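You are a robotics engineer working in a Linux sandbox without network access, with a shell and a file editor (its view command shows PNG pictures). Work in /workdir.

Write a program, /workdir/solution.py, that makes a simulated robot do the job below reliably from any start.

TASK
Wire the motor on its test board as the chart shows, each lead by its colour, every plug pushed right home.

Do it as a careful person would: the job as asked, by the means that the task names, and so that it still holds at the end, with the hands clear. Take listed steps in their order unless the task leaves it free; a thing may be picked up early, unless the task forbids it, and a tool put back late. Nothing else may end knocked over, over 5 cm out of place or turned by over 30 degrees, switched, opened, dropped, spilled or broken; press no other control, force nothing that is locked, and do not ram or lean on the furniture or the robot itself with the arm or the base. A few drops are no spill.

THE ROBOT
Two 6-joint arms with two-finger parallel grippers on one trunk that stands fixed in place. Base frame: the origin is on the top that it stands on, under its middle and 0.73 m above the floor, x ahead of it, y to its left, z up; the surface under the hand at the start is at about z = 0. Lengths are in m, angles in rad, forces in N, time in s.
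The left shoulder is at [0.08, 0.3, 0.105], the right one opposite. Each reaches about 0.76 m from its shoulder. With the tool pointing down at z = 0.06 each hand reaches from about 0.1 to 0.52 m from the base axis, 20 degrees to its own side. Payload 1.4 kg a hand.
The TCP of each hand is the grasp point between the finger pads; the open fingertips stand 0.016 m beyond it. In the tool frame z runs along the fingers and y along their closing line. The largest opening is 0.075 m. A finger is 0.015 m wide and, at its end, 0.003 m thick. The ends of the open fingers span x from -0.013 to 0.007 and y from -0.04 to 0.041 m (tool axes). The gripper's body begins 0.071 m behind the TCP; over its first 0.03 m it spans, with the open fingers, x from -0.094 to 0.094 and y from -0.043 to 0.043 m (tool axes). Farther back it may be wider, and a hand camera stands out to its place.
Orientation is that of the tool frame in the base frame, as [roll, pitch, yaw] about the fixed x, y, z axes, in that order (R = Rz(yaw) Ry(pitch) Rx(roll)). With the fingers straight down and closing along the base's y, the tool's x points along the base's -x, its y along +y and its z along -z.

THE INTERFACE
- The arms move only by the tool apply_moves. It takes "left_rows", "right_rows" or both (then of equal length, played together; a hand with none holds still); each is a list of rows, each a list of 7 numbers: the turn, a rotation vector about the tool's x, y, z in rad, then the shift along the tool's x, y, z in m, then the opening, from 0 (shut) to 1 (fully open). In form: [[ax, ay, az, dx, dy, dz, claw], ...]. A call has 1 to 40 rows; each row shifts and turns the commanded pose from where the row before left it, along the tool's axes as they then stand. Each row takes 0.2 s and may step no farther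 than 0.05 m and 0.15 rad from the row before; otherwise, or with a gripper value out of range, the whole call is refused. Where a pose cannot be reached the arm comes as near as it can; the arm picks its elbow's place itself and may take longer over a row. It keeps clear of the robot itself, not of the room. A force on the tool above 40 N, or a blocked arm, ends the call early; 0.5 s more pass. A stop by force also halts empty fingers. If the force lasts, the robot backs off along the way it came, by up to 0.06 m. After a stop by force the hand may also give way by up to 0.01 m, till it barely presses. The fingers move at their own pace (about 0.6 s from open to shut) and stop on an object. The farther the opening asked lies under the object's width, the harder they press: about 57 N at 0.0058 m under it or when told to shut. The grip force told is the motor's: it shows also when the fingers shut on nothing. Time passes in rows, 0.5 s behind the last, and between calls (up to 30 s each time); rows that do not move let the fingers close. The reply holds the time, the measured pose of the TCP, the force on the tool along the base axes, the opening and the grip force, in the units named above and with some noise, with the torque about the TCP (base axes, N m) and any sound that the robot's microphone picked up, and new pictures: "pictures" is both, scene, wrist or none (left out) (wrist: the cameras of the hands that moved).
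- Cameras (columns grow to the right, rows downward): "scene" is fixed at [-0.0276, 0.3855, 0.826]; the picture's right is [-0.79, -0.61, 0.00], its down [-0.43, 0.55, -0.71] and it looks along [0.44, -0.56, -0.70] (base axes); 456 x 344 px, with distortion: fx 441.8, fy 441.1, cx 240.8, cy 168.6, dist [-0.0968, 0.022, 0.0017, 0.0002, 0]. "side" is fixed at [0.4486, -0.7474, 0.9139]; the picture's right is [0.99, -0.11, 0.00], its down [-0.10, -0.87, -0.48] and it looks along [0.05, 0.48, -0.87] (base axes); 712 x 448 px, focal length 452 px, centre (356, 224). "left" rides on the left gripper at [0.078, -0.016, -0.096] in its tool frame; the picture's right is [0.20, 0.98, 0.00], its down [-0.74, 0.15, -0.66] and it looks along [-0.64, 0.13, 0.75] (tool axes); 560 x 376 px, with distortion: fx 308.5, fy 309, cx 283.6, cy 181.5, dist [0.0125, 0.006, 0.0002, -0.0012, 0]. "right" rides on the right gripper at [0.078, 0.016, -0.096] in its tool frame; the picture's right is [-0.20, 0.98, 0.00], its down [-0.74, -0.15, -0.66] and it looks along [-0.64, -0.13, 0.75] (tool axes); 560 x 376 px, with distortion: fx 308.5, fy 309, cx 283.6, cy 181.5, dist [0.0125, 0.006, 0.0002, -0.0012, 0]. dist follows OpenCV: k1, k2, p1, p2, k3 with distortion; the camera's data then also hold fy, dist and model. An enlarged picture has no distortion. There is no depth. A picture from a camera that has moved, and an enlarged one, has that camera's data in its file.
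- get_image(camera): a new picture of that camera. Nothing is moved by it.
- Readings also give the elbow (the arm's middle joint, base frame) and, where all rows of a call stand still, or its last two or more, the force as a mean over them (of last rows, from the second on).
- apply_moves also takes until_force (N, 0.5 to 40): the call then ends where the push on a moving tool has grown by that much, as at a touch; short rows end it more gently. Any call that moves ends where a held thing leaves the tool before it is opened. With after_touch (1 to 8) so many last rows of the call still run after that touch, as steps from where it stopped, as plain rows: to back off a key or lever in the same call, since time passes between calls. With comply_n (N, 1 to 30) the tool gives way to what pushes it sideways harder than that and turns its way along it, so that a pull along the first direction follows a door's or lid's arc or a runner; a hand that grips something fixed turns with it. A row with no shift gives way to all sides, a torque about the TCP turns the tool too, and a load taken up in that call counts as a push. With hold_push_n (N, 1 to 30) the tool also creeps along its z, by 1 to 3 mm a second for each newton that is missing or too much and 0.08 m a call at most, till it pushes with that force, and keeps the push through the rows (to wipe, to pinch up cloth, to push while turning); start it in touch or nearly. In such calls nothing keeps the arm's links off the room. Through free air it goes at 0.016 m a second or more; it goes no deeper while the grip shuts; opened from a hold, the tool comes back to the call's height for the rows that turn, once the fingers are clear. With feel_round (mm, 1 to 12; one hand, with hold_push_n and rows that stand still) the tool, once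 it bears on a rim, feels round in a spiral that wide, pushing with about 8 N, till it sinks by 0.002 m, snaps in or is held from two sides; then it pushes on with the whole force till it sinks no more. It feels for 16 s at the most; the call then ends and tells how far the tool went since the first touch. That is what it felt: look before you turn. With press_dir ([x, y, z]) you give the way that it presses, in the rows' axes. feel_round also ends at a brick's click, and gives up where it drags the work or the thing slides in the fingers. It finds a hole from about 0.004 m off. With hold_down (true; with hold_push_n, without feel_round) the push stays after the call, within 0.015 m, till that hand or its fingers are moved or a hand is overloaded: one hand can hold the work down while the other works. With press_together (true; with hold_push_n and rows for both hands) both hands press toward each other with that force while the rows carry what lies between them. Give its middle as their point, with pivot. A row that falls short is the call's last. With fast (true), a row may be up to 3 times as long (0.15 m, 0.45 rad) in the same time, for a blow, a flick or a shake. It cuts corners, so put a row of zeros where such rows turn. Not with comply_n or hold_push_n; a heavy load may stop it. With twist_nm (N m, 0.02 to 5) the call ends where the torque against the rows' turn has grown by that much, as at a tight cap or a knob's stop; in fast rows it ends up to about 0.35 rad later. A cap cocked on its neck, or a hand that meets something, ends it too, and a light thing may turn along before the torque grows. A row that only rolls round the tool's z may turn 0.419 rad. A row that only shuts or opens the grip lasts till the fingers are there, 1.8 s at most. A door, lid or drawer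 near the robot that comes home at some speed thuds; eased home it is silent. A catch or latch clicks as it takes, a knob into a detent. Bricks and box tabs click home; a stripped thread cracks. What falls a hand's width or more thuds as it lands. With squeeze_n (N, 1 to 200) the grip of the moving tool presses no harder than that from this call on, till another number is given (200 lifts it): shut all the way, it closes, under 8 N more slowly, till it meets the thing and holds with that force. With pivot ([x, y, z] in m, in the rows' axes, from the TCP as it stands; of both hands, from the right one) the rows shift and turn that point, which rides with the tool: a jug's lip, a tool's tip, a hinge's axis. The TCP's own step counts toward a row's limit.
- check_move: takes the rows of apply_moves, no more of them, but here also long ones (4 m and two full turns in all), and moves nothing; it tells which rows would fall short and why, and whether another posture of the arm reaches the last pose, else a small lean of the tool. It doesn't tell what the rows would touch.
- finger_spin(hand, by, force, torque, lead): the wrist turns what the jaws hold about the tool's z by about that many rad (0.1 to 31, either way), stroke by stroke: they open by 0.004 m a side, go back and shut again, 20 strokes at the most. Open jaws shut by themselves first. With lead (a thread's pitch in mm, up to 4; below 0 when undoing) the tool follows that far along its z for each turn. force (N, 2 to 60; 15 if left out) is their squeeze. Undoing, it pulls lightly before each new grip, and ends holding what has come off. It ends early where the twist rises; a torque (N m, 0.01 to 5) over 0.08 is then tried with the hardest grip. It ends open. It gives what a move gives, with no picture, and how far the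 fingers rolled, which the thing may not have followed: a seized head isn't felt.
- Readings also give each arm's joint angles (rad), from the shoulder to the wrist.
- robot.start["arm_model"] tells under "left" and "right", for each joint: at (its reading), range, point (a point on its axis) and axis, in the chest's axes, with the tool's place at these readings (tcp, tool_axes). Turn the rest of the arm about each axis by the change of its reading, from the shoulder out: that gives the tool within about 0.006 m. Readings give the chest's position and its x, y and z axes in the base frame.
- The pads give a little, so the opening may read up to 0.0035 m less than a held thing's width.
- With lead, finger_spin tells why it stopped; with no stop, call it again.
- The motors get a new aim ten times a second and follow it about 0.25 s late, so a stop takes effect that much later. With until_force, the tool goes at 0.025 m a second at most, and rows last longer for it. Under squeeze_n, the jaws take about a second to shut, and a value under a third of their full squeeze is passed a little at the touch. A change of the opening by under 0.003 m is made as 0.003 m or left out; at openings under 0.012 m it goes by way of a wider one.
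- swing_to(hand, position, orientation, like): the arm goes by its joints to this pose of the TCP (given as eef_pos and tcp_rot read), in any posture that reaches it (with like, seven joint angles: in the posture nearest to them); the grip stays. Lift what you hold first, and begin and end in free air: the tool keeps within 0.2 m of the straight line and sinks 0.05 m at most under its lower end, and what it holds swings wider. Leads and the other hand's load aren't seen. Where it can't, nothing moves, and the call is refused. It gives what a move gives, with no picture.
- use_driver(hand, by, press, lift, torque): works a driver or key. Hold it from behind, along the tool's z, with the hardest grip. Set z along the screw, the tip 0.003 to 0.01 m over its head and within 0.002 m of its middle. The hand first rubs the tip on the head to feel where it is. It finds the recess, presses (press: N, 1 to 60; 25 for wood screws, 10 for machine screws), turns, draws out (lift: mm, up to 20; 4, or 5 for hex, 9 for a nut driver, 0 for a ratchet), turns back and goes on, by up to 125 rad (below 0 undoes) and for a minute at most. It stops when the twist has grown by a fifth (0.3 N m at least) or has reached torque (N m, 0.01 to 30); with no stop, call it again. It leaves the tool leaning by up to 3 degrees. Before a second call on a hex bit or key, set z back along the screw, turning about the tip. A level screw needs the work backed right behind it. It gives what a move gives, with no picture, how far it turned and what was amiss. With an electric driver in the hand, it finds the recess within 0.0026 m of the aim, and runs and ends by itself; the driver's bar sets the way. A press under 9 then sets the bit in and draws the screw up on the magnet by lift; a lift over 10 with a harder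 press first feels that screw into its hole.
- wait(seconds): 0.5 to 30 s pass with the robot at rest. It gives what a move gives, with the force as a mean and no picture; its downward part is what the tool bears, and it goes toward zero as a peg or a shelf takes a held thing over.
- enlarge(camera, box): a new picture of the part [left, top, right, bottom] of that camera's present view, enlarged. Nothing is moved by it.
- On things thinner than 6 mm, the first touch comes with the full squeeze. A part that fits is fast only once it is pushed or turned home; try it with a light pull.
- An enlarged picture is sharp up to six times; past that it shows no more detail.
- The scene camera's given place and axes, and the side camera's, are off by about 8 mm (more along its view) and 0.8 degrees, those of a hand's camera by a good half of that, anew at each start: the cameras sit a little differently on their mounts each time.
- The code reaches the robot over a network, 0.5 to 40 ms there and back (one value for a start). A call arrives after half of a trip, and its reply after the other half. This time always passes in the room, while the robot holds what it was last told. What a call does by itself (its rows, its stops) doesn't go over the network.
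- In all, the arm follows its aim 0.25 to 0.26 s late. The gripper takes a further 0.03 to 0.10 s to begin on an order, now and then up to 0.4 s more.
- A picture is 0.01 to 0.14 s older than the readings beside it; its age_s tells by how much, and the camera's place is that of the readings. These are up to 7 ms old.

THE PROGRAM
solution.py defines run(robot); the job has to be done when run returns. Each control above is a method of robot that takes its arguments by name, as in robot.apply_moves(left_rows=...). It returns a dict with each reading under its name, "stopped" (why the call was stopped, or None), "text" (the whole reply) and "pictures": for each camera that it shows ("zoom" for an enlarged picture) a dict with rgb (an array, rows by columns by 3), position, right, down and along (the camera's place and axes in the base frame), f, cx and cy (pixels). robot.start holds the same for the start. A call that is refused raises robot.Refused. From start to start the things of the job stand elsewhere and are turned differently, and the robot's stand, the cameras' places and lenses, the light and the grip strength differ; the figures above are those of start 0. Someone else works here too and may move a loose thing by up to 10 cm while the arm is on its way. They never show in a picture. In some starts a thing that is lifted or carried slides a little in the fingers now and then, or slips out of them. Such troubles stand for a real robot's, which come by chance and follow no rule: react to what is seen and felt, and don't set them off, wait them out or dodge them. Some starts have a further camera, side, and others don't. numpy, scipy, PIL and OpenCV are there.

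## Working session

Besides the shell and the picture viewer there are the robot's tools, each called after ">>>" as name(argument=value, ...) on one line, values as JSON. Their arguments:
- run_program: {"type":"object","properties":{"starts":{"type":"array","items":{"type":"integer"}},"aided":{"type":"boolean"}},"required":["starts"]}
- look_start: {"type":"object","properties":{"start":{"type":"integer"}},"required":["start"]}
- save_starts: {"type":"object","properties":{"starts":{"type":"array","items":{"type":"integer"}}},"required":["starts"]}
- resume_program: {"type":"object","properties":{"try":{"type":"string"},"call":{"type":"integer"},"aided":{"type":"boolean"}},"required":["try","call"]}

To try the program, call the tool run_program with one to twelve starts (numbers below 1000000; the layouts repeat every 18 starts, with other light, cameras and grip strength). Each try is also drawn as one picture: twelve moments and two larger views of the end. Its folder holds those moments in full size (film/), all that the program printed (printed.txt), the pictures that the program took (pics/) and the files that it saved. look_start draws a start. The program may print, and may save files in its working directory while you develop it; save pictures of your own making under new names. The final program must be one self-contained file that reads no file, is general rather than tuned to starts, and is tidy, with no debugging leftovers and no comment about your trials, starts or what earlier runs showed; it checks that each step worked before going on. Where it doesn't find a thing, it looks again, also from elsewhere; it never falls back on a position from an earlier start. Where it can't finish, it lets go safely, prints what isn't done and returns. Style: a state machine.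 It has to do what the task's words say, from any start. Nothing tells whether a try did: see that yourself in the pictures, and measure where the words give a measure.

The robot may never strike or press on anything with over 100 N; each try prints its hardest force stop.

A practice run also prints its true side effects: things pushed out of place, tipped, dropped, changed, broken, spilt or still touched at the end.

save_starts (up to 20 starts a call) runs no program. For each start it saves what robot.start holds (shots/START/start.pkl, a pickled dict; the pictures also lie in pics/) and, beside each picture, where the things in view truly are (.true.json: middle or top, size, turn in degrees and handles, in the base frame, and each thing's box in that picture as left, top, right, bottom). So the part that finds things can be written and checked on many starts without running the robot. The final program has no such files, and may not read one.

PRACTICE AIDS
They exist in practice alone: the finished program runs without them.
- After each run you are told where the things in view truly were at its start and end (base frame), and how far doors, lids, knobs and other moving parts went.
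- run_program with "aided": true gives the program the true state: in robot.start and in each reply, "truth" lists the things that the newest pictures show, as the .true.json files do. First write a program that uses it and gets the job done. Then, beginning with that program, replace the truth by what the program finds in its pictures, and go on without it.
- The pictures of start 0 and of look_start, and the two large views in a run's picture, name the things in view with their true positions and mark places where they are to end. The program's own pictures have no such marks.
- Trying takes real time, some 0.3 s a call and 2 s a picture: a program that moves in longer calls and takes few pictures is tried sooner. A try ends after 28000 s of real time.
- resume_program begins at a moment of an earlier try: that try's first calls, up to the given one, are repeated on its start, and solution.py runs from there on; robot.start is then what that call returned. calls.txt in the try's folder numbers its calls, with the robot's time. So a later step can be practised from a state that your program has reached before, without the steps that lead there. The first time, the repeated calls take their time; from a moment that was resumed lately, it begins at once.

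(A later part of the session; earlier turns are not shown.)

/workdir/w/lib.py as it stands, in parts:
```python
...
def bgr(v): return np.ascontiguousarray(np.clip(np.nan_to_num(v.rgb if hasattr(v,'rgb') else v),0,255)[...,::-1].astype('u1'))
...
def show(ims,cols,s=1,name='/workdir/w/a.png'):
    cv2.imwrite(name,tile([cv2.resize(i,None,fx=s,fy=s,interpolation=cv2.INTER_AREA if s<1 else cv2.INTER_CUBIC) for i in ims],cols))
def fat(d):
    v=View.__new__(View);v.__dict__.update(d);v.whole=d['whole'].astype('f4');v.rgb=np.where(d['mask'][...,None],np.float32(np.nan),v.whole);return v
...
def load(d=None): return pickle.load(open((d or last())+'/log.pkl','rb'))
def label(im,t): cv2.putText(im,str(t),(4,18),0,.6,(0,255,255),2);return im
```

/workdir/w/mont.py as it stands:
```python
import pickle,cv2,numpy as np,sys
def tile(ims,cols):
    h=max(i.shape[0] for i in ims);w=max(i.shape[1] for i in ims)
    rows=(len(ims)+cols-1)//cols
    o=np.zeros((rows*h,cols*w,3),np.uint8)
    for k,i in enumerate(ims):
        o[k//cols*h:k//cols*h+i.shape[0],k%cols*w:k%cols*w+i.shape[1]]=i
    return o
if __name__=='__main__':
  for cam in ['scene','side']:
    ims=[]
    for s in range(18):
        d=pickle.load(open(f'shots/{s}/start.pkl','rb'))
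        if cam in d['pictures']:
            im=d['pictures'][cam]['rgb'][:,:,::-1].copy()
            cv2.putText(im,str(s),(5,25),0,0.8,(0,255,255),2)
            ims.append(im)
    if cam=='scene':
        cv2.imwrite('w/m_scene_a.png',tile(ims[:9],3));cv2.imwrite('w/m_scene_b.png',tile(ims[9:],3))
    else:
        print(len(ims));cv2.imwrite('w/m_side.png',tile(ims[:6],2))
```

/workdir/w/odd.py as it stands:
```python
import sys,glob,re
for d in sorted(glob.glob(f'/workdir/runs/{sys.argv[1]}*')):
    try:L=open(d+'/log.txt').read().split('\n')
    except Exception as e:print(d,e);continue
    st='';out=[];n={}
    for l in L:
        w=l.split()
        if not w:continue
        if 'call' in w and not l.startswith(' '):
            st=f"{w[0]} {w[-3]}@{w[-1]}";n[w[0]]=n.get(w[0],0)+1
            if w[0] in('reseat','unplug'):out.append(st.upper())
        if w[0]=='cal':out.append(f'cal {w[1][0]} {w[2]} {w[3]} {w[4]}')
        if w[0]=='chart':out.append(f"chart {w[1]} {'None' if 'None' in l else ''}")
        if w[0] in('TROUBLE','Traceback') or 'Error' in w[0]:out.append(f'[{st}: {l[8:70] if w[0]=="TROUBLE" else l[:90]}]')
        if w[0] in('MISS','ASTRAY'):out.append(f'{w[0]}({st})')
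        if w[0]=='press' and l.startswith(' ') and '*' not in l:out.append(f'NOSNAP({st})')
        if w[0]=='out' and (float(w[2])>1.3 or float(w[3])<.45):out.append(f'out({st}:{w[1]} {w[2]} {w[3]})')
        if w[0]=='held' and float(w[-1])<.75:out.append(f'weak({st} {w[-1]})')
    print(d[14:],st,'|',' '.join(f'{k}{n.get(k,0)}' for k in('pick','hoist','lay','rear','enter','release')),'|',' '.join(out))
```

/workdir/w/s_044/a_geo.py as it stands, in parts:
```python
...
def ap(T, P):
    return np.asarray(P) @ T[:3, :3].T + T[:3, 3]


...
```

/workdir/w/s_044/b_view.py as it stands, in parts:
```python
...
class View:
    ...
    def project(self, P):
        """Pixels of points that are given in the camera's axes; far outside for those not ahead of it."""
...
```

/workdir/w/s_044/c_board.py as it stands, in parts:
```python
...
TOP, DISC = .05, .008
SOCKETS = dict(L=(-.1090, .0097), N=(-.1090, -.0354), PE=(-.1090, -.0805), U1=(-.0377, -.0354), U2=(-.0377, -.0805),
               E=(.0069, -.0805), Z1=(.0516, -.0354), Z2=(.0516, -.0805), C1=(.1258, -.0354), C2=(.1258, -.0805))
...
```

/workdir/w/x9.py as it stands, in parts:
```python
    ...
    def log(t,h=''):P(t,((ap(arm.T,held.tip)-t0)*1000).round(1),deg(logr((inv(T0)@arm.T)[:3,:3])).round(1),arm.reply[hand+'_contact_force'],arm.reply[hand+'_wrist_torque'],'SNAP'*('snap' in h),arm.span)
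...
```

View /workdir/w/a.png

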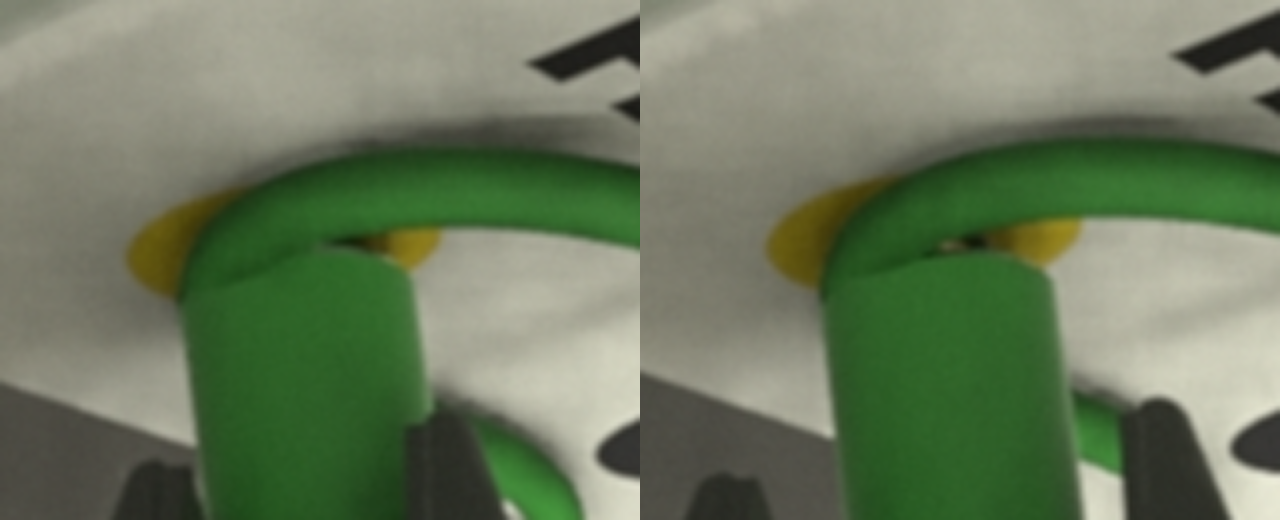

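```bash
cd /workdir; python3 w/odd.py 044; python3 w/odd.py 047; python3 w/odd.py 043; for r in 044_start32 044_start16 044_start24; do echo $r; grep -n -B6 -A14 '^  press [^*]*$' runs/$r/log.txt | cut -c1-230; done
```

```text
044_start15 finish None@1298 | pick14 hoist5 lay4 rear14 enter10 release10 | cal l 8 0.79 True chart 0.88 None chart 0.87  cal r 8 0.6 True out(inspect None@1288:Z1 1.1 0.44)
044_start16 finish None@1824 | pick17 hoist5 lay5 rear15 enter17 release10 | cal l 9 0.65 True chart 0.86  [seek U1@37: no loose brown plug is seen] cal r 9 0.76 True [pick U1@159: the fingers do not get down to the plug] [pick U1@228: the fingers do not get down to the plug] weak(enter U1@418 0.73) MISS(enter U1@418) NOSNAP(press N@765) NOSNAP(press PE@1121) NOSNAP(press PE@1162) NOSNAP(press PE@1209) MISS(enter C2@1585) MISS(enter C2@1613)
044_start18 seek E@2596 | pick21 hoist6 lay4 rear12 enter18 release10 | cal r 9 1.14 True chart 0.75  MISS(enter U1@159) [pick E@572: the fingers do not get down to the plug] [pick E@592: the grip missed the plug] [pick E@655: the grip missed the plug] ASTRAY(seek E@679) ASTRAY(approach E@719) [approach E@719: what is to be looked at is out of sight] ASTRAY(seek E@728) ASTRAY(seek E@728) ASTRAY(seek E@728) ASTRAY(seek E@728) ASTRAY(seek E@728) ASTRAY(seek E@728) ASTRAY(seek E@728) ASTRAY(seek E@728) ASTRAY(seek E@728) ASTRAY(seek E@728) ASTRAY(seek E@728) ASTRAY(seek E@728) [seek E@728: no loose green plug is seen] ASTRAY(seek E@810) ASTRAY(seek E@810) [approach E@857: the plug is not where it was] ASTRAY(seek E@862) [seek E@862: no loose green plug is seen] [pick E@920: a move was stopped: stopped in row 8 (right hand): the arm was] NOSNAP(press Z2@1329) MISS(enter Z2@1372) NOSNAP(press Z2@1406) ASTRAY(press Z2@1462) ASTRAY(press Z2@1462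) ASTRAY(press Z2@1462) ASTRAY(press Z2@1462) NOSNAP(press Z2@1462) [press Z2@1462: the plug lies across the fingers] [approach Z2@1524: the plug is not where it was] [plan Z2@1543: the white plug is out of reach] UNPLUG Z2@1544 NOSNAP(press Z2@1719) weak(press Z2@1719 0.69) MISS(enter Z2@1764) ASTRAY(press Z2@1797) ASTRAY(press Z2@1797) NOSNAP(press Z2@1797) [press Z2@1797: the plug lies across the fingers] [plan Z2@1859: the white plug is out of reach] [approach Z2@1863: the plug is not where it was] UNPLUG Z2@1868 [seek E@2045: no clear way] [seek E@2084: no clear way] ASTRAY(seek E@2106) [seek E@2106: no loose green plug is seen] [pick E@2190: the fingers do not get down to the plug] ASTRAY(seek E@2205) [seek E@2205: no loose green plug is seen] ASTRAY(seek E@2253) [pick E@2300: the fingers do not get down to the plug] [seek E@2326: no clear way] [pick E@2352: the fingers do not get down to the plug] [pick E@2426: the fingers do not get down to the plug] ASTRAY(seek E@2455) ASTRAY(seek E@2455) ASTRAY(seek E@2455) ASTRAY(seek E@2455) ASTRAY(seek E@2455) ASTRAY(seek E@2455) ASTRAY(seek E@2455) [seek E@2455: no loose green plug is seen] ASTRAY(seek E@2511) ASTRAY(seek E@2511) [pick E@2569: the fingers do not get down to the plug]
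044_start20 finish None@1450 | pick17 hoist5 lay6 rear16 enter10 release10 | cal l 8 0.65 True chart 0.88  [seek U1@34: no loose brown plug is seen] [pick E@684: the fingers do not get down to the plug] out(release Z2@1423:Z2 0.5 0.43)
044_start24 finish None@1675 | pick12 hoist8 lay2 rear17 enter17 release12 | cal r 8 0.91 True chart 0.81  weak(hover Z2@385 0.7) MISS(enter E@508) NOSNAP(press E@544) NOSNAP(press E@589) MISS(enter E@638) weak(hover C2@726 0.58) [hover C2@726: the plug in the hand is not seen] [plan C2@747: the white plug is out of reach] [plan C2@751: the white plug is out of reach] UNPLUG C2@752 weak(hover Z2@812 0.66) weak(hover C2@912 0.7) ASTRAY(press C2@935) NOSNAP(press E@1573) out(inspect E@1646:L 0.4 0.43) out(inspect E@1646:U1 0.6 0.26) out(inspect None@1653:U1 0.0 0.37) out(inspect None@1665:C2 15.0 0.12)
044_start28 finish None@1993 | pick16 hoist5 lay6 rear16 enter11 release12 | cal l 8 0.88 True chart 0.79  cal r 9 0.74 True [move_over Z1@841: a move was stopped: stopped in row 4 (right hand): the arm was] [move_over Z1@909: a move was stopped: stopped in row 4 (right hand): the arm was] [move_over Z1@950: a move was stopped: stopped in row 4 (right hand): the arm was] out(drop Z1@983:Z1 1.5 0.6) out(move_over Z1@996:Z1 1.6 0.64) [move_over Z1@996: a move was stopped: stopped in row 4 (right hand): the arm was] out(drop Z1@1026:Z1 1.6 0.59) out(move_over Z1@1039:Z1 1.8 0.6) [move_over Z1@1039: a move was stopped: stopped in row 4 (right hand): the arm was] out(drop Z1@1069:Z1 1.8 0.62) out(move_over Z1@1082:Z1 1.9 0.63) [move_over Z1@1082: a move was stopped: stopped in row 4 (right hand): the arm was] out(drop Z1@1111:Z1 2.0 0.63) out(move_over Z1@1124:Z1 2.5 0.59) [move_over Z1@1124: a move was stopped: stopped in row 4 (right hand): the arm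 was] out(drop Z1@1154:Z1 2.3 0.62) out(move_over Z1@1167:Z1 2.7 0.64) [move_over Z1@1167: a move was stopped: stopped in row 4 (right hand): the arm was] out(drop Z1@1195:Z1 2.8 0.6) out(move_over Z1@1208:Z1 2.7 0.65) [move_over Z1@1208: a move was stopped: stopped in row 4 (right hand): the arm was] out(drop Z1@1238:Z1 3.1 0.61) out(move_over Z1@1251:Z1 3.1 0.64) [move_over Z1@1251: a move was stopped: stopped in row 4 (right hand): the arm was] out(drop Z1@1281:Z1 3.2 0.56) out(move_over Z1@1294:Z1 3.4 0.61) [move_over Z1@1294: a move was stopped: stopped in row 4 (right hand): the arm was] out(drop Z1@1322:Z1 3.7 0.62) out(move_over Z1@1335:Z1 3.7 0.6) [move_over Z1@1335: a move was stopped: stopped in row 4 (right hand): the arm was] out(drop Z1@1365:Z1 4.0 0.62) out(move_over Z1@1378:Z1 4.0 0.61) NOSNAP(press PE@1449) out(release PE@1462:PE 5.1 0.7) RESEAT PE@1470 out(reseat PE@1470:PE 5.3 0.64) ASTRAY(pick Z1@1625) out(inspect None@1983:Z1 1.0 0.36)
044_start32 finish None@2261 | pick18 hoist5 lay3 rear14 enter20 release10 | cal l 8 0.68 True chart 0.83  weak(hover U1@127 0.73) NOSNAP(press U2@421) NOSNAP(press U2@472) NOSNAP(press U2@519) [approach E@739: the plug is not where it was] [approach E@750: the plug is not where it was] [approach E@758: the plug is not where it was] [rear E@805: a move was stopped: stopped in row 8 (left hand): the held thi] NOSNAP(press PE@1079) [pick C1@1195: the grip missed the plug] [pick C1@1227: the fingers do not get down to the plug] [pick C1@1263: the grip missed the plug] [seek C1@1282: no clear way] [seek C1@1316: no loose red plug is seen] [seek C1@1356: no clear way] [seek C1@1388: no clear way] [pick C1@1439: the fingers do not get down to the plug] MISS(enter C2@1552) weak(hover Z2@1641 0.74) NOSNAP(press Z2@1664) weak(press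 Z2@1664 0.63) MISS(enter Z2@1711) NOSNAP(press Z2@1742) weak(press Z2@1742 0.69) [enter Z2@1787: the plug lies across the fingers] weak(hover Z2@1889 0.73) NOSNAP(press Z2@1906) out(release C1@2144:C1 -0.2 0.35) out(release Z1@2230:Z1 1.1 0.42) out(inspect None@2251:C2 0.6 0.44)
044_start35 finish None@2007 | pick11 hoist5 lay2 rear11 enter10 release10 | cal l 9 0.93 True chart 0.81  ASTRAY(press L@263) MISS(enter Z2@753) cal r 8 1.21 True [move_over Z2@802: a move was stopped: stopped in row 4 (right hand): the arm was] [move_over Z2@864: a move was stopped: stopped in row 4 (right hand): the arm was] [move_over Z2@901: a move was stopped: stopped in row 4 (right hand): the arm was] [move_over Z2@938: a move was stopped: stopped in row 4 (right hand): the arm was] [move_over Z2@986: a move was stopped: stopped in row 4 (right hand): the arm was] [move_over Z2@1023: a move was stopped: stopped in row 4 (right hand): the arm was] [move_over Z2@1062: a move was stopped: stopped in row 4 (right hand): the arm was] [move_over Z2@1098: a move was stopped: stopped in row 4 (right hand): the arm was] out(drop Z2@1127:Z2 1.6 0.79) out(move_over Z2@1144:Z2 1.5 0.81) [move_over Z2@1144: a move was stopped: stopped in row 4 (right hand): the arm was] [move_over Z2@1183: a move was stopped: stopped in row 4 (right hand): the arm was] [move_over Z2@1220: a move was stopped: stopped in row 4 (right hand): the arm was] out(move_over Z2@1259:Z2 1.7 0.78) [move_over Z2@1259: a move was stopped: stopped in row 4 (right hand): the arm was] [move_over Z2@1297: a move was stopped: stopped in row 4 (right hand): the arm was] [move_over Z2@1336: a move was stopped: stopped in row 4 (right hand): the arm was] [move_over Z2@1380: a move was stopped: stopped in row 4 (right hand): the arm was] [move_over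 Z2@1419: a move was stopped: stopped in row 4 (right hand): the arm was] out(move_over Z2@1462:Z2 5.7 0.0) [move_over Z2@1462: a move was stopped: stopped in row 4 (right hand): the arm was] [move_over Z2@1510: a move was stopped: stopped in row 4 (right hand): the arm was] [move_over Z2@1556: a move was stopped: stopped in row 4 (right hand): the arm was] [move_over Z2@1596: a move was stopped: stopped in row 4 (right hand): the arm was] RESEAT Z2@1633 NOSNAP(press Z2@1645)
047_start16 pick L@318 | pick4 hoist1 lay1 rear2 enter1 release1 | cal l 9 0.66 True chart 0.85  [pick U1@60: the fingers do not get down to the plug] cal r 9 0.71 True
047_start18 press PE@305 | pick4 hoist1 lay2 rear4 enter2 release1 | cal r 8 1.25 True chart 0.81  [approach E@38: the plug is not where it was] NOSNAP(press PE@305)
043_start1 finish None@1593 | pick17 hoist6 lay6 rear17 enter11 release10 | cal l 8 0.68 True chart 0.88  [enter E@684: the plug lies across the fingers] [rear PE@852: a move was stopped: stopped in row 4 (left hand): the held thi] weak(rear PE@910 0.57) [rear PE@910: the plug in the hand is not seen] [inspect None@1583: what is to be looked at is out of sight]
043_start10 finish None@2124 | pick11 hoist12 lay2 rear11 enter18 release17 | cal l 8 0.85 True chart 0.84  NOSNAP(press U2@377) [plan PE@722: the green plug is out of reach] [plan PE@726: the green plug is out of reach] [plan PE@730: the green plug is out of reach] UNPLUG PE@731 [seek PE@837: no clear way] [plan PE@844: the green plug is out of reach] [plan PE@856: the green plug is out of reach] UNPLUG PE@857 MISS(enter C2@1320) out(release C2@1363:C2 4.0 0.7) RESEAT C2@1371 out(reseat C2@1371:C2 4.5 0.76) NOSNAP(press C2@1381) [plan PE@1497: the green plug is out of reach] [seek PE@1498: no clear way] ASTRAY(seek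 PE@1505) [plan PE@1512: the green plug is out of reach] UNPLUG PE@1513 [plan PE@1623: the green plug is out of reach] [plan PE@1627: the green plug is out of reach] [plan PE@1631: the green plug is out of reach] UNPLUG PE@1632 ASTRAY(seek PE@1728) [plan PE@1750: the green plug is out of reach] [seek PE@1751: no clear way] [seek PE@1752: no clear way] UNPLUG PE@1753 [plan PE@1875: the green plug is out of reach] [plan PE@1879: the green plug is out of reach] [plan PE@1886: the green plug is out of reach] UNPLUG PE@1887 [plan PE@1990: the green plug is out of reach] [plan PE@1994: the green plug is out of reach] [plan PE@1998: the green plug is out of reach] UNPLUG PE@1999
043_start11 finish None@1416 | pick13 hoist5 lay2 rear13 enter12 release12 | cal l 8 0.59 True chart 0.78  [rear PE@716: a move was stopped: stopped in row 8 (left hand): the held thi] MISS(enter C2@1204) out(release Z2@1343:Z2 0.4 0.44) [inspect None@1364: what is to be looked at is out of sight] out(inspect None@1368:C2 1.7 0.65) RESEAT C2@1374 NOSNAP(press C2@1386)
043_start17 finish None@2407 | pick12 hoist9 lay1 rear11 enter19 release15 | cal l 9 0.85 True chart 0.87  [approach L@204: the plug is not where it was] NOSNAP(press U2@435) ASTRAY(press N@591) ASTRAY(press N@591) [plan PE@779: the green plug is out of reach] [plan PE@801: the green plug is out of reach] [seek PE@802: no loose green plug is seen] UNPLUG PE@844 NOSNAP(press E@921) NOSNAP(press E@964) [seek PE@1036: no loose green plug is seen] [seek PE@1084: no loose green plug is seen] [plan PE@1151: the green plug is out of reach] UNPLUG PE@1152 NOSNAP(press E@1227) ASTRAY(pick PE@1310) ASTRAY(pick PE@1310) ASTRAY(pick PE@1310) ASTRAY(pick PE@1310) ASTRAY(pick PE@1310) ASTRAY(pick PE@1310) ASTRAY(pick PE@1310) ASTRAY(pick PE@1310) ASTRAY(pick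 PE@1310) [pick PE@1310: the fingers do not get down to the plug] out(release C1@1464:C1 3.5 0.68) RESEAT C1@1472 out(reseat C1@1472:C1 3.5 0.73) NOSNAP(press C1@1488) cal r 15 3.08 True [approach Z2@1779: the plug is not where it was] [approach Z2@1806: the plug is not where it was] ASTRAY(seek Z2@1811) ASTRAY(seek Z2@1811) [seek Z2@1811: no clear way] UNPLUG Z2@1833 MISS(enter C2@1902) [plan Z2@1959: the white plug is out of reach] [plan Z2@2001: the white plug is out of reach] [plan Z2@2008: the white plug is out of reach] UNPLUG Z2@2009 ASTRAY(pick Z2@2109) ASTRAY(approach PE@2243) [approach PE@2243: the plug is not where it was] weak(hover PE@2324 0.63) ASTRAY(press PE@2352) ASTRAY(press PE@2352) ASTRAY(press PE@2352) out(inspect None@2397:Z1 -2.9 0.44)
044_start32
89-aim blue U2 call 402
90-  board [-0.331 -1.407  1.063] [-0.362  0.26  -0.058] 0 10 9 8 10 8 6 0 0 0
91-  aimed 0.6 [-0.1 -0.1 -2.4 -0.3 -0.7 -0.2]
92-enter blue U2 call 415
93-  entry [-1.3 -0.8  2.6] [-0.  -0.1  6. ] N [0.6 0.  9.2 0.3 0.  0.2]
94-press blue U2 call 421
95:  press 15:11.4/7.5 18:11.8/10.4 21:12.4/12.4 24:13.1/13.7 27:13.8/15.3 30:14.7/18.4 33:15.4/19.1 36:17.3/22.1 [ 4.2 -0.7 17.3 -0.  -0.8 -0.4]
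96-  pull 3 [-1.8 -2.2 11.5  0.1  0.6 -0.8] 0.0106
97-  pull 6 [-1.9 -2.1  7.9  0.2  0.7 -0.2] 0.0106
98-  pull 9 [-2.7 -2.3  6.2  0.2  0.8 -0.1] 0.0106
99-  pull 12 [-3.1 -2.4  1.3  0.3  1.2 -0.1] 0.0106
100-  held [14.775  0.265 44.952] [36.225 -0.536] 0.98
101-aim blue U2 call 455
102-  board [-0.185 -0.986  0.962] [-0.265  0.24  -0.168] 2 10 10 8 10 6 5 0 0 0
103-  aimed 0.6 [-0.1 -0.1 -3.2  0.  -0.6 -0.5]
104-enter blue U2 call 466
105-  entry [-1.5 -0.4  2.4] [-1.1 -0.2  3.6] [ 0.3 -0.3  6.6] N [ 0.3 -0.3  6.6 -0.  -0.2 -0.3]
106-press blue U2 call 472
107:  press 15:11.4/11.2 18:11.9/14.3 21:12.6/14.6 24:13.2/17.7 27:13.4/18.9 30:14.8/21.0 33:15.7/23.6 36:16.3/25.5 [ 3.6 -0.3 16.3 -0.4 -1.2 -0.5]
108-  pull 3 [-1.3 -1.  10.7 -0.4  0.2 -0.7] 0.0106
109-  pull 6 [-1.5 -1.3 10.4 -0.4  0.3 -0.7] 0.0106
110-  pull 9 [-1.8 -1.5 10.1 -0.5  0.3 -0.7] 0.0106
111-  pull 12 [-2.  -1.4  5.5 -0.5  0.8 -0.3] 0.0106
112-  pull 15 [-17.8  -4.4  -8.4  -1.3   5.3  -0.2] 0.0106
113-  held [15.024  0.285 44.806] [36.898 -0.499] 0.98
114-aim blue U2 call 508
115-  board [-0.151 -0.286  0.899] [-0.275  0.205 -0.059] 2 10 10 8 10 4 3 0 0 0
116-  aimed 0.6 [ 0.2  0.2 -2.6 -0.6 -0.1 -0.4]
117-enter blue U2 call 513
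118-  entry [-2. -2.  3.] [-0.1 -0.6  5.8] N [ 0.5 -0.8  9.7  0.1 -0.2  0. ]
119-press blue U2 call 519
120:  press 15:11.4/7.1 18:12.1/11.0 21:12.5/15.3 24:12.9/17.1 27:13.2/20.4 30:14.4/21.6 33:15.4/21.9 36:16.0/22.9 [ 3.3 -1.3 16.  -0.1 -1.  -0. ]
121-  pull 3 [-1.6 -1.9 10.1 -0.   0.4 -0.1] 0.0106
122-  pull 6 [-2.1 -2.6  9.8 -0.2  0.5 -0.1] 0.0106
123-  pull 9 [-2.2 -2.8  5.5  0.3  0.8 -0.1] 0.0106
124-  pull 12 [-18.3  -4.1  -8.5  -0.6   5.1   0. ] 0.0106
125-  held [15.712  0.146 43.658] [36.579 -0.526] 0.99
126-aim blue U2 call 553
127-  board [-0.7   -0.957  0.973] [-0.258  0.248 -0.136] 0 10 10 8 10 5 2 0 0 0
128-  aimed 0.8 [ 0.4  0.3 -3.  -0.4 -0.3 -0.5]
129-enter blue U2 call 560
130-  entry [-0.5  0.7  3.1] [1.1 1.3 6.5] N [ 1.1  1.3  6.5  0.7 -0.5 -0.2]
131-press blue U2 call 564
132-  press 15:11.0/6.6 18:12.4/9.4 21:13.4/12.4 24:14.7/13.4 27:15.2/15.3 30:15.8/16.9 33:20.0/17.7* 36:21.0/21.7* [ 5.1  0.9 21.   0.7 -1.7 -0.9]
133-release blue U2 call 582
134-  board [-0.352 -0.91   1.342] [-0.352  0.278 -0.131] 8 10 9 8 8 2 0 0 0 0
--
273-aim green PE call 1064
274-  board [-0.242  0.287  0.558] [ 0.13  -0.169  0.17 ] 8 6 10 1 7 3 0 6 0 4
275-  aimed 0.7 [-0.3 -0.1 -4.  -0.1 -0.5 -0.2]
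276-enter green PE call 1073
277-  entry [-0.9  1.2  2.7] [-0.2  0.5  5.8] N [0.6 0.2 7.5 0.2 0.1 0.2]
278-press green PE call 1079
279:  press 15:11.6/7.7 18:11.7/10.1 21:11.8/12.0 24:13.0/14.3 27:13.5/15.1 30:14.4/17.3 33:15.7/20.1 36:17.5/21.9 [ 4.7  0.4 17.5  0.1 -0.9  0.5]
280-  pull 3 [ 0.2  2.2 12.7  0.6  0.5  0.6] 0.0106
281-  pull 6 [-0.4  2.3 11.   0.6  0.6  0.6] 0.0106
282-  pull 9 [-1.   2.5  8.5  0.5  0.7  0.6] 0.0106
283-  pull 12 [-1.3  2.6  6.5  0.6  1.1  0.3] 0.0106
284-  pull 15 [-7.9 12.2 -4.2  3.1  3.1  0.4] 0.0106
285-  held [12.546  0.299 50.848] [24.659 -0.144] 0.92
286-aim green PE call 1115
287-  board [-0.695 -0.279  0.606] [ 0.165 -0.007 -0.03 ] 8 6 10 4 7 4 0 6 0 4
288-  aimed 0.7 [-0.1  0.2 -4.4 -0.  -0.4 -0. ]
289-enter green PE call 1122
290-  entry [-0.8 -0.2  3.1] [-0.2 -1.1  6.3] N [ 0.2 -1.1 11.1 -0.3  0.1  0.4]
291-press green PE call 1128
292-  press 15:11.5/6.3 18:12.8/7.6 21:13.6/9.7 24:14.2/12.2 27:14.8/14.6 30:19.1/13.7* 33:19.6/20.5* [ 3.1 -1.7 19.6 -0.3 -0.9  0.7]
293-release green PE call 1144
--
414-aim white Z2 call 1647
415-  board [0.565 0.99  1.321] [-0.044  0.216  0.406] 4 2 0 8 8 6 8 10 10 2
416-  aimed 0.7 [-0.6  0.4 -3.2 -0.3  0.1 -0.1]
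417-enter white Z2 call 1654
418-  entry [ 0.2  1.6 -0.1] [-0.1  0.8  0.6] [-0.1  0.7  2.7] [1.3 1.2 3.4] N [ 3.1  0.6 12.7 -1.2 -1.4  0.2]
419-press white Z2 call 1664
420:  press 15:13.1/16.3 18:13.6/17.7 21:14.9/21.2 24:16.8/22.5 27:17.5/25.0 30:18.0/28.1 33:18.2/30.0 36:18.8/32.4 [ 7.4 -2.6 18.8 -1.8 -2.5  0.4]
421-  pull 3 [ 1.1  1.  11.7 -0.6 -0.9 -0.1] 0.0104
422-  pull 6 [ 0.5  1.  11.4 -0.6 -0.8 -0.3] 0.0104
423-  pull 9 [ 0.4  1.2 11.1 -0.6 -0.8 -0.3] 0.0104
424-  pull 12 [-0.   0.9 10.6 -0.5 -0.7 -0.4] 0.0104
425-  pull 15 [-1.   0.6  8.3 -0.4 -0.6 -0.6] 0.0104
426-  pull 18 [-3.9  2.2  0.2  0.3  0.5 -0.7] 0.0106
427-  held [27.275  0.533 44.133] [38.321  0.5  ] 0.63
428-aim white Z2 call 1702
429-  board [-0.118 -0.212  1.341] [-0.164  0.181 -0.072] 6 4 0 8 8 6 8 10 10 4
430-  aimed 0.8 [-0.6 -0.3 -2.9 -0.2 -0.4  0.2]
431-enter white Z2 call 1711
432-  entry [0.  0.4 0. ] [-2.9  0.3  1.1] [-4.2  1.1  1.1] [-2.4  0.4  4.3] [-1.1  1.1  4.6] N [-0.9  0.6  6.4 -0.7 -0.2  0.1]
433-  board [-0.673 -0.135  1.022] [-0.262  0.488  0.069] 4 0 0 8 8 4 2 10 10 4
434-  held [29.468  0.213 41.833] [40.979  0.284] 0.8
--
437-aim white Z2 call 1731
438-  board [-0.057  0.073  1.46 ] [-0.168  0.268  0.166] 5 0 0 8 8 6 6 10 10 2
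439-  aimed 0.5 [-0.3 -0.1 -3.6  0.1 -0.1  0.2]
440-enter white Z2 call 1738
441-  entry [ 0.3 -0.8  3.2] [ 2.1 -1.   9.7] N [ 2.1 -1.   9.7 -0.7 -0.3  0.2]
442-press white Z2 call 1742
443:  press 15:12.2/13.8 18:12.6/18.1 21:13.4/20.2 24:15.3/21.2 27:16.2/23.7 30:16.8/24.9 33:17.4/29.3 36:17.8/30.7 [ 8.  -3.4 17.8 -1.8 -1.5  0.8]
444-  pull 3 [-0.5 -1.7  9.6 -0.6  0.2 -0.3] 0.0103
445-  pull 6 [-0.8 -1.7  9.2 -0.5  0.3 -0.3] 0.0103
446-  pull 9 [-1.1 -1.9  8.8 -0.5  0.4 -0.4] 0.0103
447-  pull 12 [-1.6 -2.   8.3 -0.6  0.5 -0.5] 0.0103
448-  pull 15 [-2.6 -1.7  4.6 -0.2  0.8 -0.6] 0.0103
449-  pull 18 [-29.1  22.7 -31.7   6.9   7.8  -3.2] 0.0103
450-  held [32.326  0.639 39.409] [48.145  0.733] 0.69
451-aim white Z2 call 1780
452-  board [0.596 0.624 1.35 ] [-0.132  0.356  0.22 ] 4 0 0 8 8 6 9 10 10 0
453-  aimed 0.4 [-0.   0.3 -2.4 -0.3 -0.2 -0. ]
454-enter white Z2 call 1787
455-  entry [-0.3  1.1 -0.8] [-0.9  0.5  1.3] [-2.4  1.1  1.5] [-2.1  1.4  1.6] [-0.4  1.9  3.3] N [-0.3  1.8  4.1 -0.  -0.4 -0. ]
456-  board [-0.924  0.399 -1.14 ] [0.238 0.859 0.209] 4 0 0 8 8 4 8 10 8 6
457-  held [34.438  0.839 36.684] [53.171  0.983] 0.79
--
485-aim white Z2 call 1895
486-  board [-0.144 -0.474  1.742] [-0.247  0.261  0.102] 6 3 0 8 8 6 6 10 10 6
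487-  aimed 0.3 [ 0.2  0.1 -3.1 -0.1 -0.3 -0.1]
488-enter white Z2 call 1902
489-  entry [-0.2 -0.1  3.1] [1.4 0.2 9.2] N [ 1.4  0.2  9.2  0.4 -0.3 -0.1]
490-press white Z2 call 1906
491:  press 15:12.6/9.9 18:13.9/11.7 21:16.3/14.4 24:18.3/15.4 27:19.3/18.0 30:21.4/20.3 33:21.9/22.3 36:22.4/24.9 [ 7.  -2.9 22.4 -0.7 -1.8  0.2]
492-  pull 3 [-0.1  0.1 12.9  0.5 -0.1 -0.5] 0.0106
493-  pull 6 [-0.6  0.1 12.4  0.4  0.2 -0.5] 0.0106
494-  pull 9 [-1.   0.  11.7  0.5  0.3 -0.5] 0.0106
495-  pull 12 [-1.9 -0.3  4.7  0.8  0.6 -0.6] 0.0106
496-  pull 15 [-22.6  18.6 -21.9   6.    6.2  -2.3] 0.0106
497-  held [20.029  0.218 39.908] [40.639  0.097] 0.82
498-aim white Z2 call 1942
499-  board [0.318 0.215 1.55 ] [-0.132  0.245  0.23 ] 6 1 0 8 8 6 9 10 10 6
500-  aimed 0.5 [-0.4 -0.2 -2.  -0.3 -0.1 -0.1]
501-enter white Z2 call 1951
502-  entry [-0.1 -0.3 -0.1] [ 0.2 -0.1  0.2] [-0.4 -0.5  0.2] [ 0.3 -0.   0.7] [2.2 0.  9.1] N [ 2.2  0.   9.1 -1.5 -0.6 -1. ]
503-press white Z2 call 1962
504-  press 15:11.8/11.6 18:13.4/13.7 21:14.5/14.3 24:15.8/17.4 27:17.5/19.1 30:18.8/21.0 33:23.5/22.0* 36:23.8/27.6* [ 8.7 -2.9 23.8 -2.4 -2.1 -0.8]
505-release white Z2 call 1980
044_start16
167-aim blue N call 752
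168-  board [-1.05  -1.166  0.284] [ 0.147  0.07  -0.224] 8 10 7 0 0 0 0 0 0 0
169-  aimed 0.7 [-0.2 -0.1 -2.2 -0.2 -0.9 -0.3]
170-enter blue N call 757
171-  entry [-0.1 -0.6  1.8] [-0.2 -0.4  3.1] [1.4 0.2 6.4] N [ 2.9  0.9 11.3 -0.3 -1.1 -0. ]
172-press blue N call 765
173:  press 15:12.0/13.6 18:12.5/15.2 21:13.4/19.1 24:14.3/20.8 27:16.3/22.8 30:16.4/27.3 33:16.7/29.6 36:17.2/31.1 [ 8.6 -0.4 17.2 -0.5 -2.1  0.1]
174-  pull 3 [ 0.1 -0.7  8.5 -0.5 -0.1 -0.4] 0.0106
175-  pull 6 [-0.1 -0.4  8.2 -0.6  0.  -0.4] 0.0106
176-  pull 9 [-0.3 -0.4  7.7 -0.5  0.1 -0.5] 0.0106
177-  pull 12 [-1.3 -1.5  7.2 -0.6  0.2 -0.8] 0.0106
178-  pull 15 [-1.8 -1.6  5.  -0.4  0.6 -0.7] 0.0106
179-  pull 18 [-37.1   4.  -31.4   1.7  10.5  -3. ] 0.0106
180-  held [19.41   0.522 40.184] [46.578  0.462] 1.0
181-aim blue N call 803
182-  board [-0.569  0.186 -0.276] [ 0.127  0.147 -0.015] 8 10 6 0 0 0 0 0 0 0
183-  aimed 0.7 [-0.1 -0.3 -2.7 -0.5 -0.6 -0.4]
184-enter blue N call 808
185-  entry [-0.4 -1.1  0.6] [0.2 1.2 3. ] [ 1.6  2.9 11. ] N [ 1.6  2.9 11.   0.4 -0.5 -0.4]
186-press blue N call 814
187-  press 15:14.5/11.0 18:16.1/12.0 21:17.2/14.2 24:21.8/13.8* 27:22.3/18.4* [ 6.   3.5 22.3  0.5 -1.6  0. ]
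--
270-aim green PE call 1102
271-  board [-0.559 -1.484  0.389] [-0.04   0.064 -0.073] 8 8 10 1 0 0 0 0 0 0
272-  aimed 0.6 [-0.2  0.3 -2.   0.1 -0.6 -0.4]
273-enter green PE call 1115
274-  entry [-0.5 -0.3  2.8] [0.4 0.7 6.3] N [ 0.8  0.3 11.2  0.3  0.1  0. ]
275-press green PE call 1121
276:  press 15:11.3/9.4 18:11.8/10.7 21:12.6/12.2 24:13.7/13.9 27:14.8/17.1 30:15.5/18.1 33:16.5/21.0 36:18.1/21.9 [ 4.8  0.7 18.1  0.2 -0.8  0.3]
277-  pull 3 [-1.  -0.7 11.7 -0.   0.8 -0.3] 0.0106
278-  pull 6 [-1.3 -0.9 10.9  0.   1.  -0.4] 0.0106
279-  pull 9 [-1.7 -1.4  6.9 -0.   1.1 -0.3] 0.0106
280-  pull 12 [-15.9  -5.2  -6.9  -0.8   5.5  -0.5] 0.0106
281-  held [15.952  0.538 42.659] [36.683 -0.057] 0.96
282-aim green PE call 1155
283-  board [ 0.187 -0.941  0.082] [-0.009  0.193  0.007] 8 8 10 0 0 0 0 0 0 0
284-  aimed 0.8 [ 0.5  0.3 -4.3 -0.1 -0.1  0.1]
285-enter green PE call 1158
286-  entry [-0.7 -1.   4. ] [0.7 0.  9.3] N [ 0.7  0.   9.3  0.1 -0.1 -0.1]
287-press green PE call 1162
288:  press 15:11.8/11.2 18:12.7/12.1 21:12.7/13.3 24:14.2/15.7 27:15.1/18.1 30:15.8/19.5 33:17.4/20.2 36:18.1/22.7 [ 5.   0.4 18.1  0.2 -1.3 -0.5]
289-  pull 3 [-0.6 -1.2 11.6 -0.2  0.3 -0.9] 0.0106
290-  pull 6 [-1.  -1.2  8.6 -0.2  0.4 -0.9] 0.0106
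291-  pull 9 [-1.4 -1.4  7.  -0.3  0.4 -0.8] 0.0106
292-  pull 12 [-14.8  -7.2  -6.1  -2.1   4.7  -0.5] 0.0106
293-  held [15.987  0.519 42.667] [36.913 -0.123] 0.97
294-aim green PE call 1196
295-  board [-0.346 -1.614 -0.073] [-0.184  0.175 -0.169] 8 8 10 0 0 0 0 0 0 0
296-  aimed 0.6 [-0.  -0.  -1.7 -0.7 -0.4 -0.3]
297-enter green PE call 1203
298-  entry [-1.2 -3.1  3.1] [ 0.  -1.3  5.7] N [ 0.6 -1.2  9.5 -0.3 -0.  -0.1]
299-press green PE call 1209
300:  press 15:11.0/5.4 18:11.5/10.7 21:11.9/14.2 24:13.5/15.6 27:13.6/18.7 30:14.2/18.6 33:16.0/21.4 36:16.6/22.6 [ 4.5 -0.8 16.6 -0.2 -0.9 -0. ]
301-  pull 3 [-1.5 -3.1 10.2 -0.6  0.6 -0.4] 0.0106
302-  pull 6 [-1.4 -2.9  8.6 -0.4  0.9 -0.3] 0.0106
303-  pull 9 [-1.9 -3.4  1.8 -0.3  1.2 -0.3] 0.0106
304-  held [16.069  0.468 42.429] [36.722 -0.129] 0.99
305-aim green PE call 1241
306-  board [-0.316 -1.313  0.04 ] [-0.06   0.217 -0.093] 8 8 10 0 0 0 0 0 0 0
307-  aimed 0.7 [-0.2  0.1 -4.7  0.1  0.  -0.1]
308-enter green PE call 1246
309-  entry [-0.4 -0.2  3.2] [1.4 1.2 6. ] N [ 1.9  1.1 11.1  0.7 -0.4 -0.1]
310-press green PE call 1252
311-  press 15:11.5/8.4 18:12.9/10.0 21:13.4/10.7 24:14.3/13.6 27:15.2/15.3 30:16.4/16.1 33:20.9/17.8* 36:22.6/22.2* [ 5.7  2.2 22.6  0.7 -1.7 -0.5]
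312-release green PE call 1270
313-  board [-0.288 -2.068 -0.005] [-0.145  0.223 -0.244] 8 7 8 0 0 0 0 0 0 0
314-  out PE -0.2 0.66
044_start24
140-aim white E call 526
141-  board [-0.785  0.702  0.587] [ 0.261  0.357 -0.121] 10 5 0 10 6 10 8 7 8 10
142-  aimed 0.7 [-0.7  0.2 -2.7  0.1  0.2 -0.1]
143-enter white E call 531
144-  entry [-0.2 -0.6  0.7] [-0.6  0.2  1.3] [-0.6  0.   1.4] [-1.  -0.  -0.1] [1.1 1.2 4.9] N [ 2.1  2.3  9.4  1.3 -1.7  1.2]
145-press white E call 544
146:  press 15:9.5/11.9 18:9.8/13.1 21:11.1/16.3 24:11.3/18.4 27:12.4/19.9 30:13.4/21.0 33:13.8/24.0 36:14.1/27.2 [ 4.8  8.2 14.1  2.5 -2.3  1.6]
147-  pull 3 [ 0.5 -0.7  9.4  0.2 -1.   1.3] 0.0104
148-  pull 6 [ 0.5 -1.6  8.9  0.1 -1.   1.3] 0.0104
149-  pull 9 [-0.2 -2.1  5.4  0.1 -0.9  1.1] 0.0104
150-  pull 12 [-16.5  -2.7 -11.9  -0.4   4.    2. ] 0.0104
151-  held [19.948  0.152 36.58 ] [42.816 -0.504] 0.85
152-aim white E call 578
153-  board [-1.007  0.407  0.398] [ 0.124  0.308 -0.079] 10 0 0 10 0 10 8 7 8 10
154-  aimed 0.7 [-0.4 -0.3 -3.  -0.5  0.1  0.4]
155-enter white E call 583
156-  entry [-0.3 -0.9 -0.1] [-0.2 -1.5  4.2] [ 1.  -0.7  9.6] N [ 1.  -0.7  9.6  0.9 -0.9  0.4]
157-press white E call 589
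158:  press 15:11.1/16.8 18:11.8/18.4 21:12.5/21.7 24:14.2/23.7 27:14.7/25.1 30:15.1/27.1 33:15.4/29.9 36:16.0/32.0 [ 4.1  6.7 16.   2.3 -1.6  0.9]
159-  pull 3 [-0.4 -2.2 11.3 -0.1 -0.4  0.4] 0.0104
160-  pull 6 [-0.6 -2.7 11.3 -0.2 -0.4  0.3] 0.0104
161-  pull 9 [-0.6 -3.3 10.8 -0.2 -0.4  0.3] 0.0104
162-  pull 12 [-0.8 -3.8 10.8 -0.3 -0.4  0.3] 0.0104
163-  pull 15 [-1.  -4.5 11.  -0.5 -0.3  0.2] 0.0104
164-  pull 18 [-1.9 -4.9  5.9 -0.5 -0.1  0.3] 0.0104
165-  pull 21 [-37.4  -6.  -29.   -1.6  11.    3.1] 0.0104
166-  held [21.645  0.112 35.029] [46.975 -0.473] 0.89
167-aim white E call 629
168-  board [-0.525  0.135  0.176] [ 0.134  0.359 -0.33 ] 10 0 0 10 0 10 8 7 8 10
169-  aimed 0.3 [ 0.1 -0.  -2.7  0.3 -0.2 -0. ]
170-enter white E call 638
171-  entry [ 0.4  0.3 -0. ] [0.3 0.6 0.4] [0.1 0.6 1.1] [0.1 0.7 1.5] [1.3 2.5 2.2] N [ 1.3  2.5  2.2  0.6 -0.5  0.2]
172-  board [-0.564 -0.669 -0.864] [-0.266  0.625 -0.389] 8 5 0 10 10 10 8 6 8 10
--
474-aim green E call 1564
475-  board [0.048 0.119 0.478] [ 0.195  0.01  -0.308] 8 7 0 4 7 10 8 6 8 6
476-  aimed 0.7 [-0.3 -0.3 -4.3 -0.1 -0.1  0. ]
477-enter green E call 1567
478-  entry [-0.6 -0.3  3.1] [-0.1  0.8  6.3] N [ 0.9  1.8 11.2  0.4 -0.1 -0.2]
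479-press green E call 1573
480:  press 15:12.0/9.2 18:12.4/11.9 21:12.6/15.8 24:13.4/18.6 27:15.6/20.0 30:16.0/21.1 33:16.3/23.6 36:16.6/27.7 [ 2.5  8.2 16.6  1.9 -0.4 -0. ]
481-  pull 3 [-0.7 -0.5 11.6 -0.5  0.3  0.1] 0.0104
482-  pull 6 [-0.5 -1.   7.9 -0.6  0.3  0. ] 0.0104
483-  pull 9 [-13.3  -5.3  -6.8  -1.9   3.7   0.8] 0.0104
484-  held [20.104 -0.044 40.403] [34.786  0.126] 1.03
485-aim green E call 1605
486-  board [-0.622  0.168  0.355] [ 0.069  0.085 -0.083] 8 7 0 4 4 10 8 6 8 6
487-  aimed 0.7 [ 0.6  0.2 -2.2  0.5 -0.2  0.1]
488-enter green E call 1618
489-  entry [-1.1  0.6  3. ] [-0.2  1.   9.4] N [-0.2  1.   9.4  0.3 -0.  -0.4]
490-press green E call 1622
491-  press 15:11.5/8.5 18:13.1/12.1 21:13.6/13.0 24:14.7/17.1 27:15.5/20.5 30:19.6/19.0* 33:21.2/22.0* [ 2.7  7.8 21.2  2.  -1.  -0.1]
492-release green E call 1638
493-  board [-0.193  0.189  0.817] [0.17  0.103 0.01 ] 8 7 0 4 2 7 8 6 8 6
494-  out E -0.6 0.65
```

```bash
cd /workdir; cat > w/t50.py <<'E'
exec(open('/workdir/w/lib.py').read())
# show the 'board' picture before each press without snap, cropped round the socket
ims=[]
for d in sys.argv[1:]:
    d=sorted(glob.glob(f'/workdir/runs/{d}*'))[0];R=load(d);L=open(d+'/log.txt').read().split('\n')
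    boards=[r for r in R if r['tag']=='board'];k=-1;st=''
    idx=[i for i,r in enumerate(R) if r['tag']=='board']
    for l in L:
        if l.startswith('  board'):k+=1
        if 'call' in l and not l.startswith(' '):st=l
        if l.startswith('  press') and '*' not in l:
            r=boards[k];v=fat(r['v']);im=bgr(v.whole)
            u,w=v.project(ap(r['CB'],[*SOCKETS[r['socket']],TOP]));u=int(np.clip(u,70,490));w=int(np.clip(w,50,326))
            ims.append(label(cv2.resize(im[w-50:w+50,u-70:u+70],None,fx=2.5,fy=2.5,interpolation=cv2.INTER_CUBIC),d[-7:]+st[5:]))
show(ims,4,1)
E
python3 w/t50.py 044_start32 044_start16 044_start24 044_start18 047_start18
```

```text
(no output)
```

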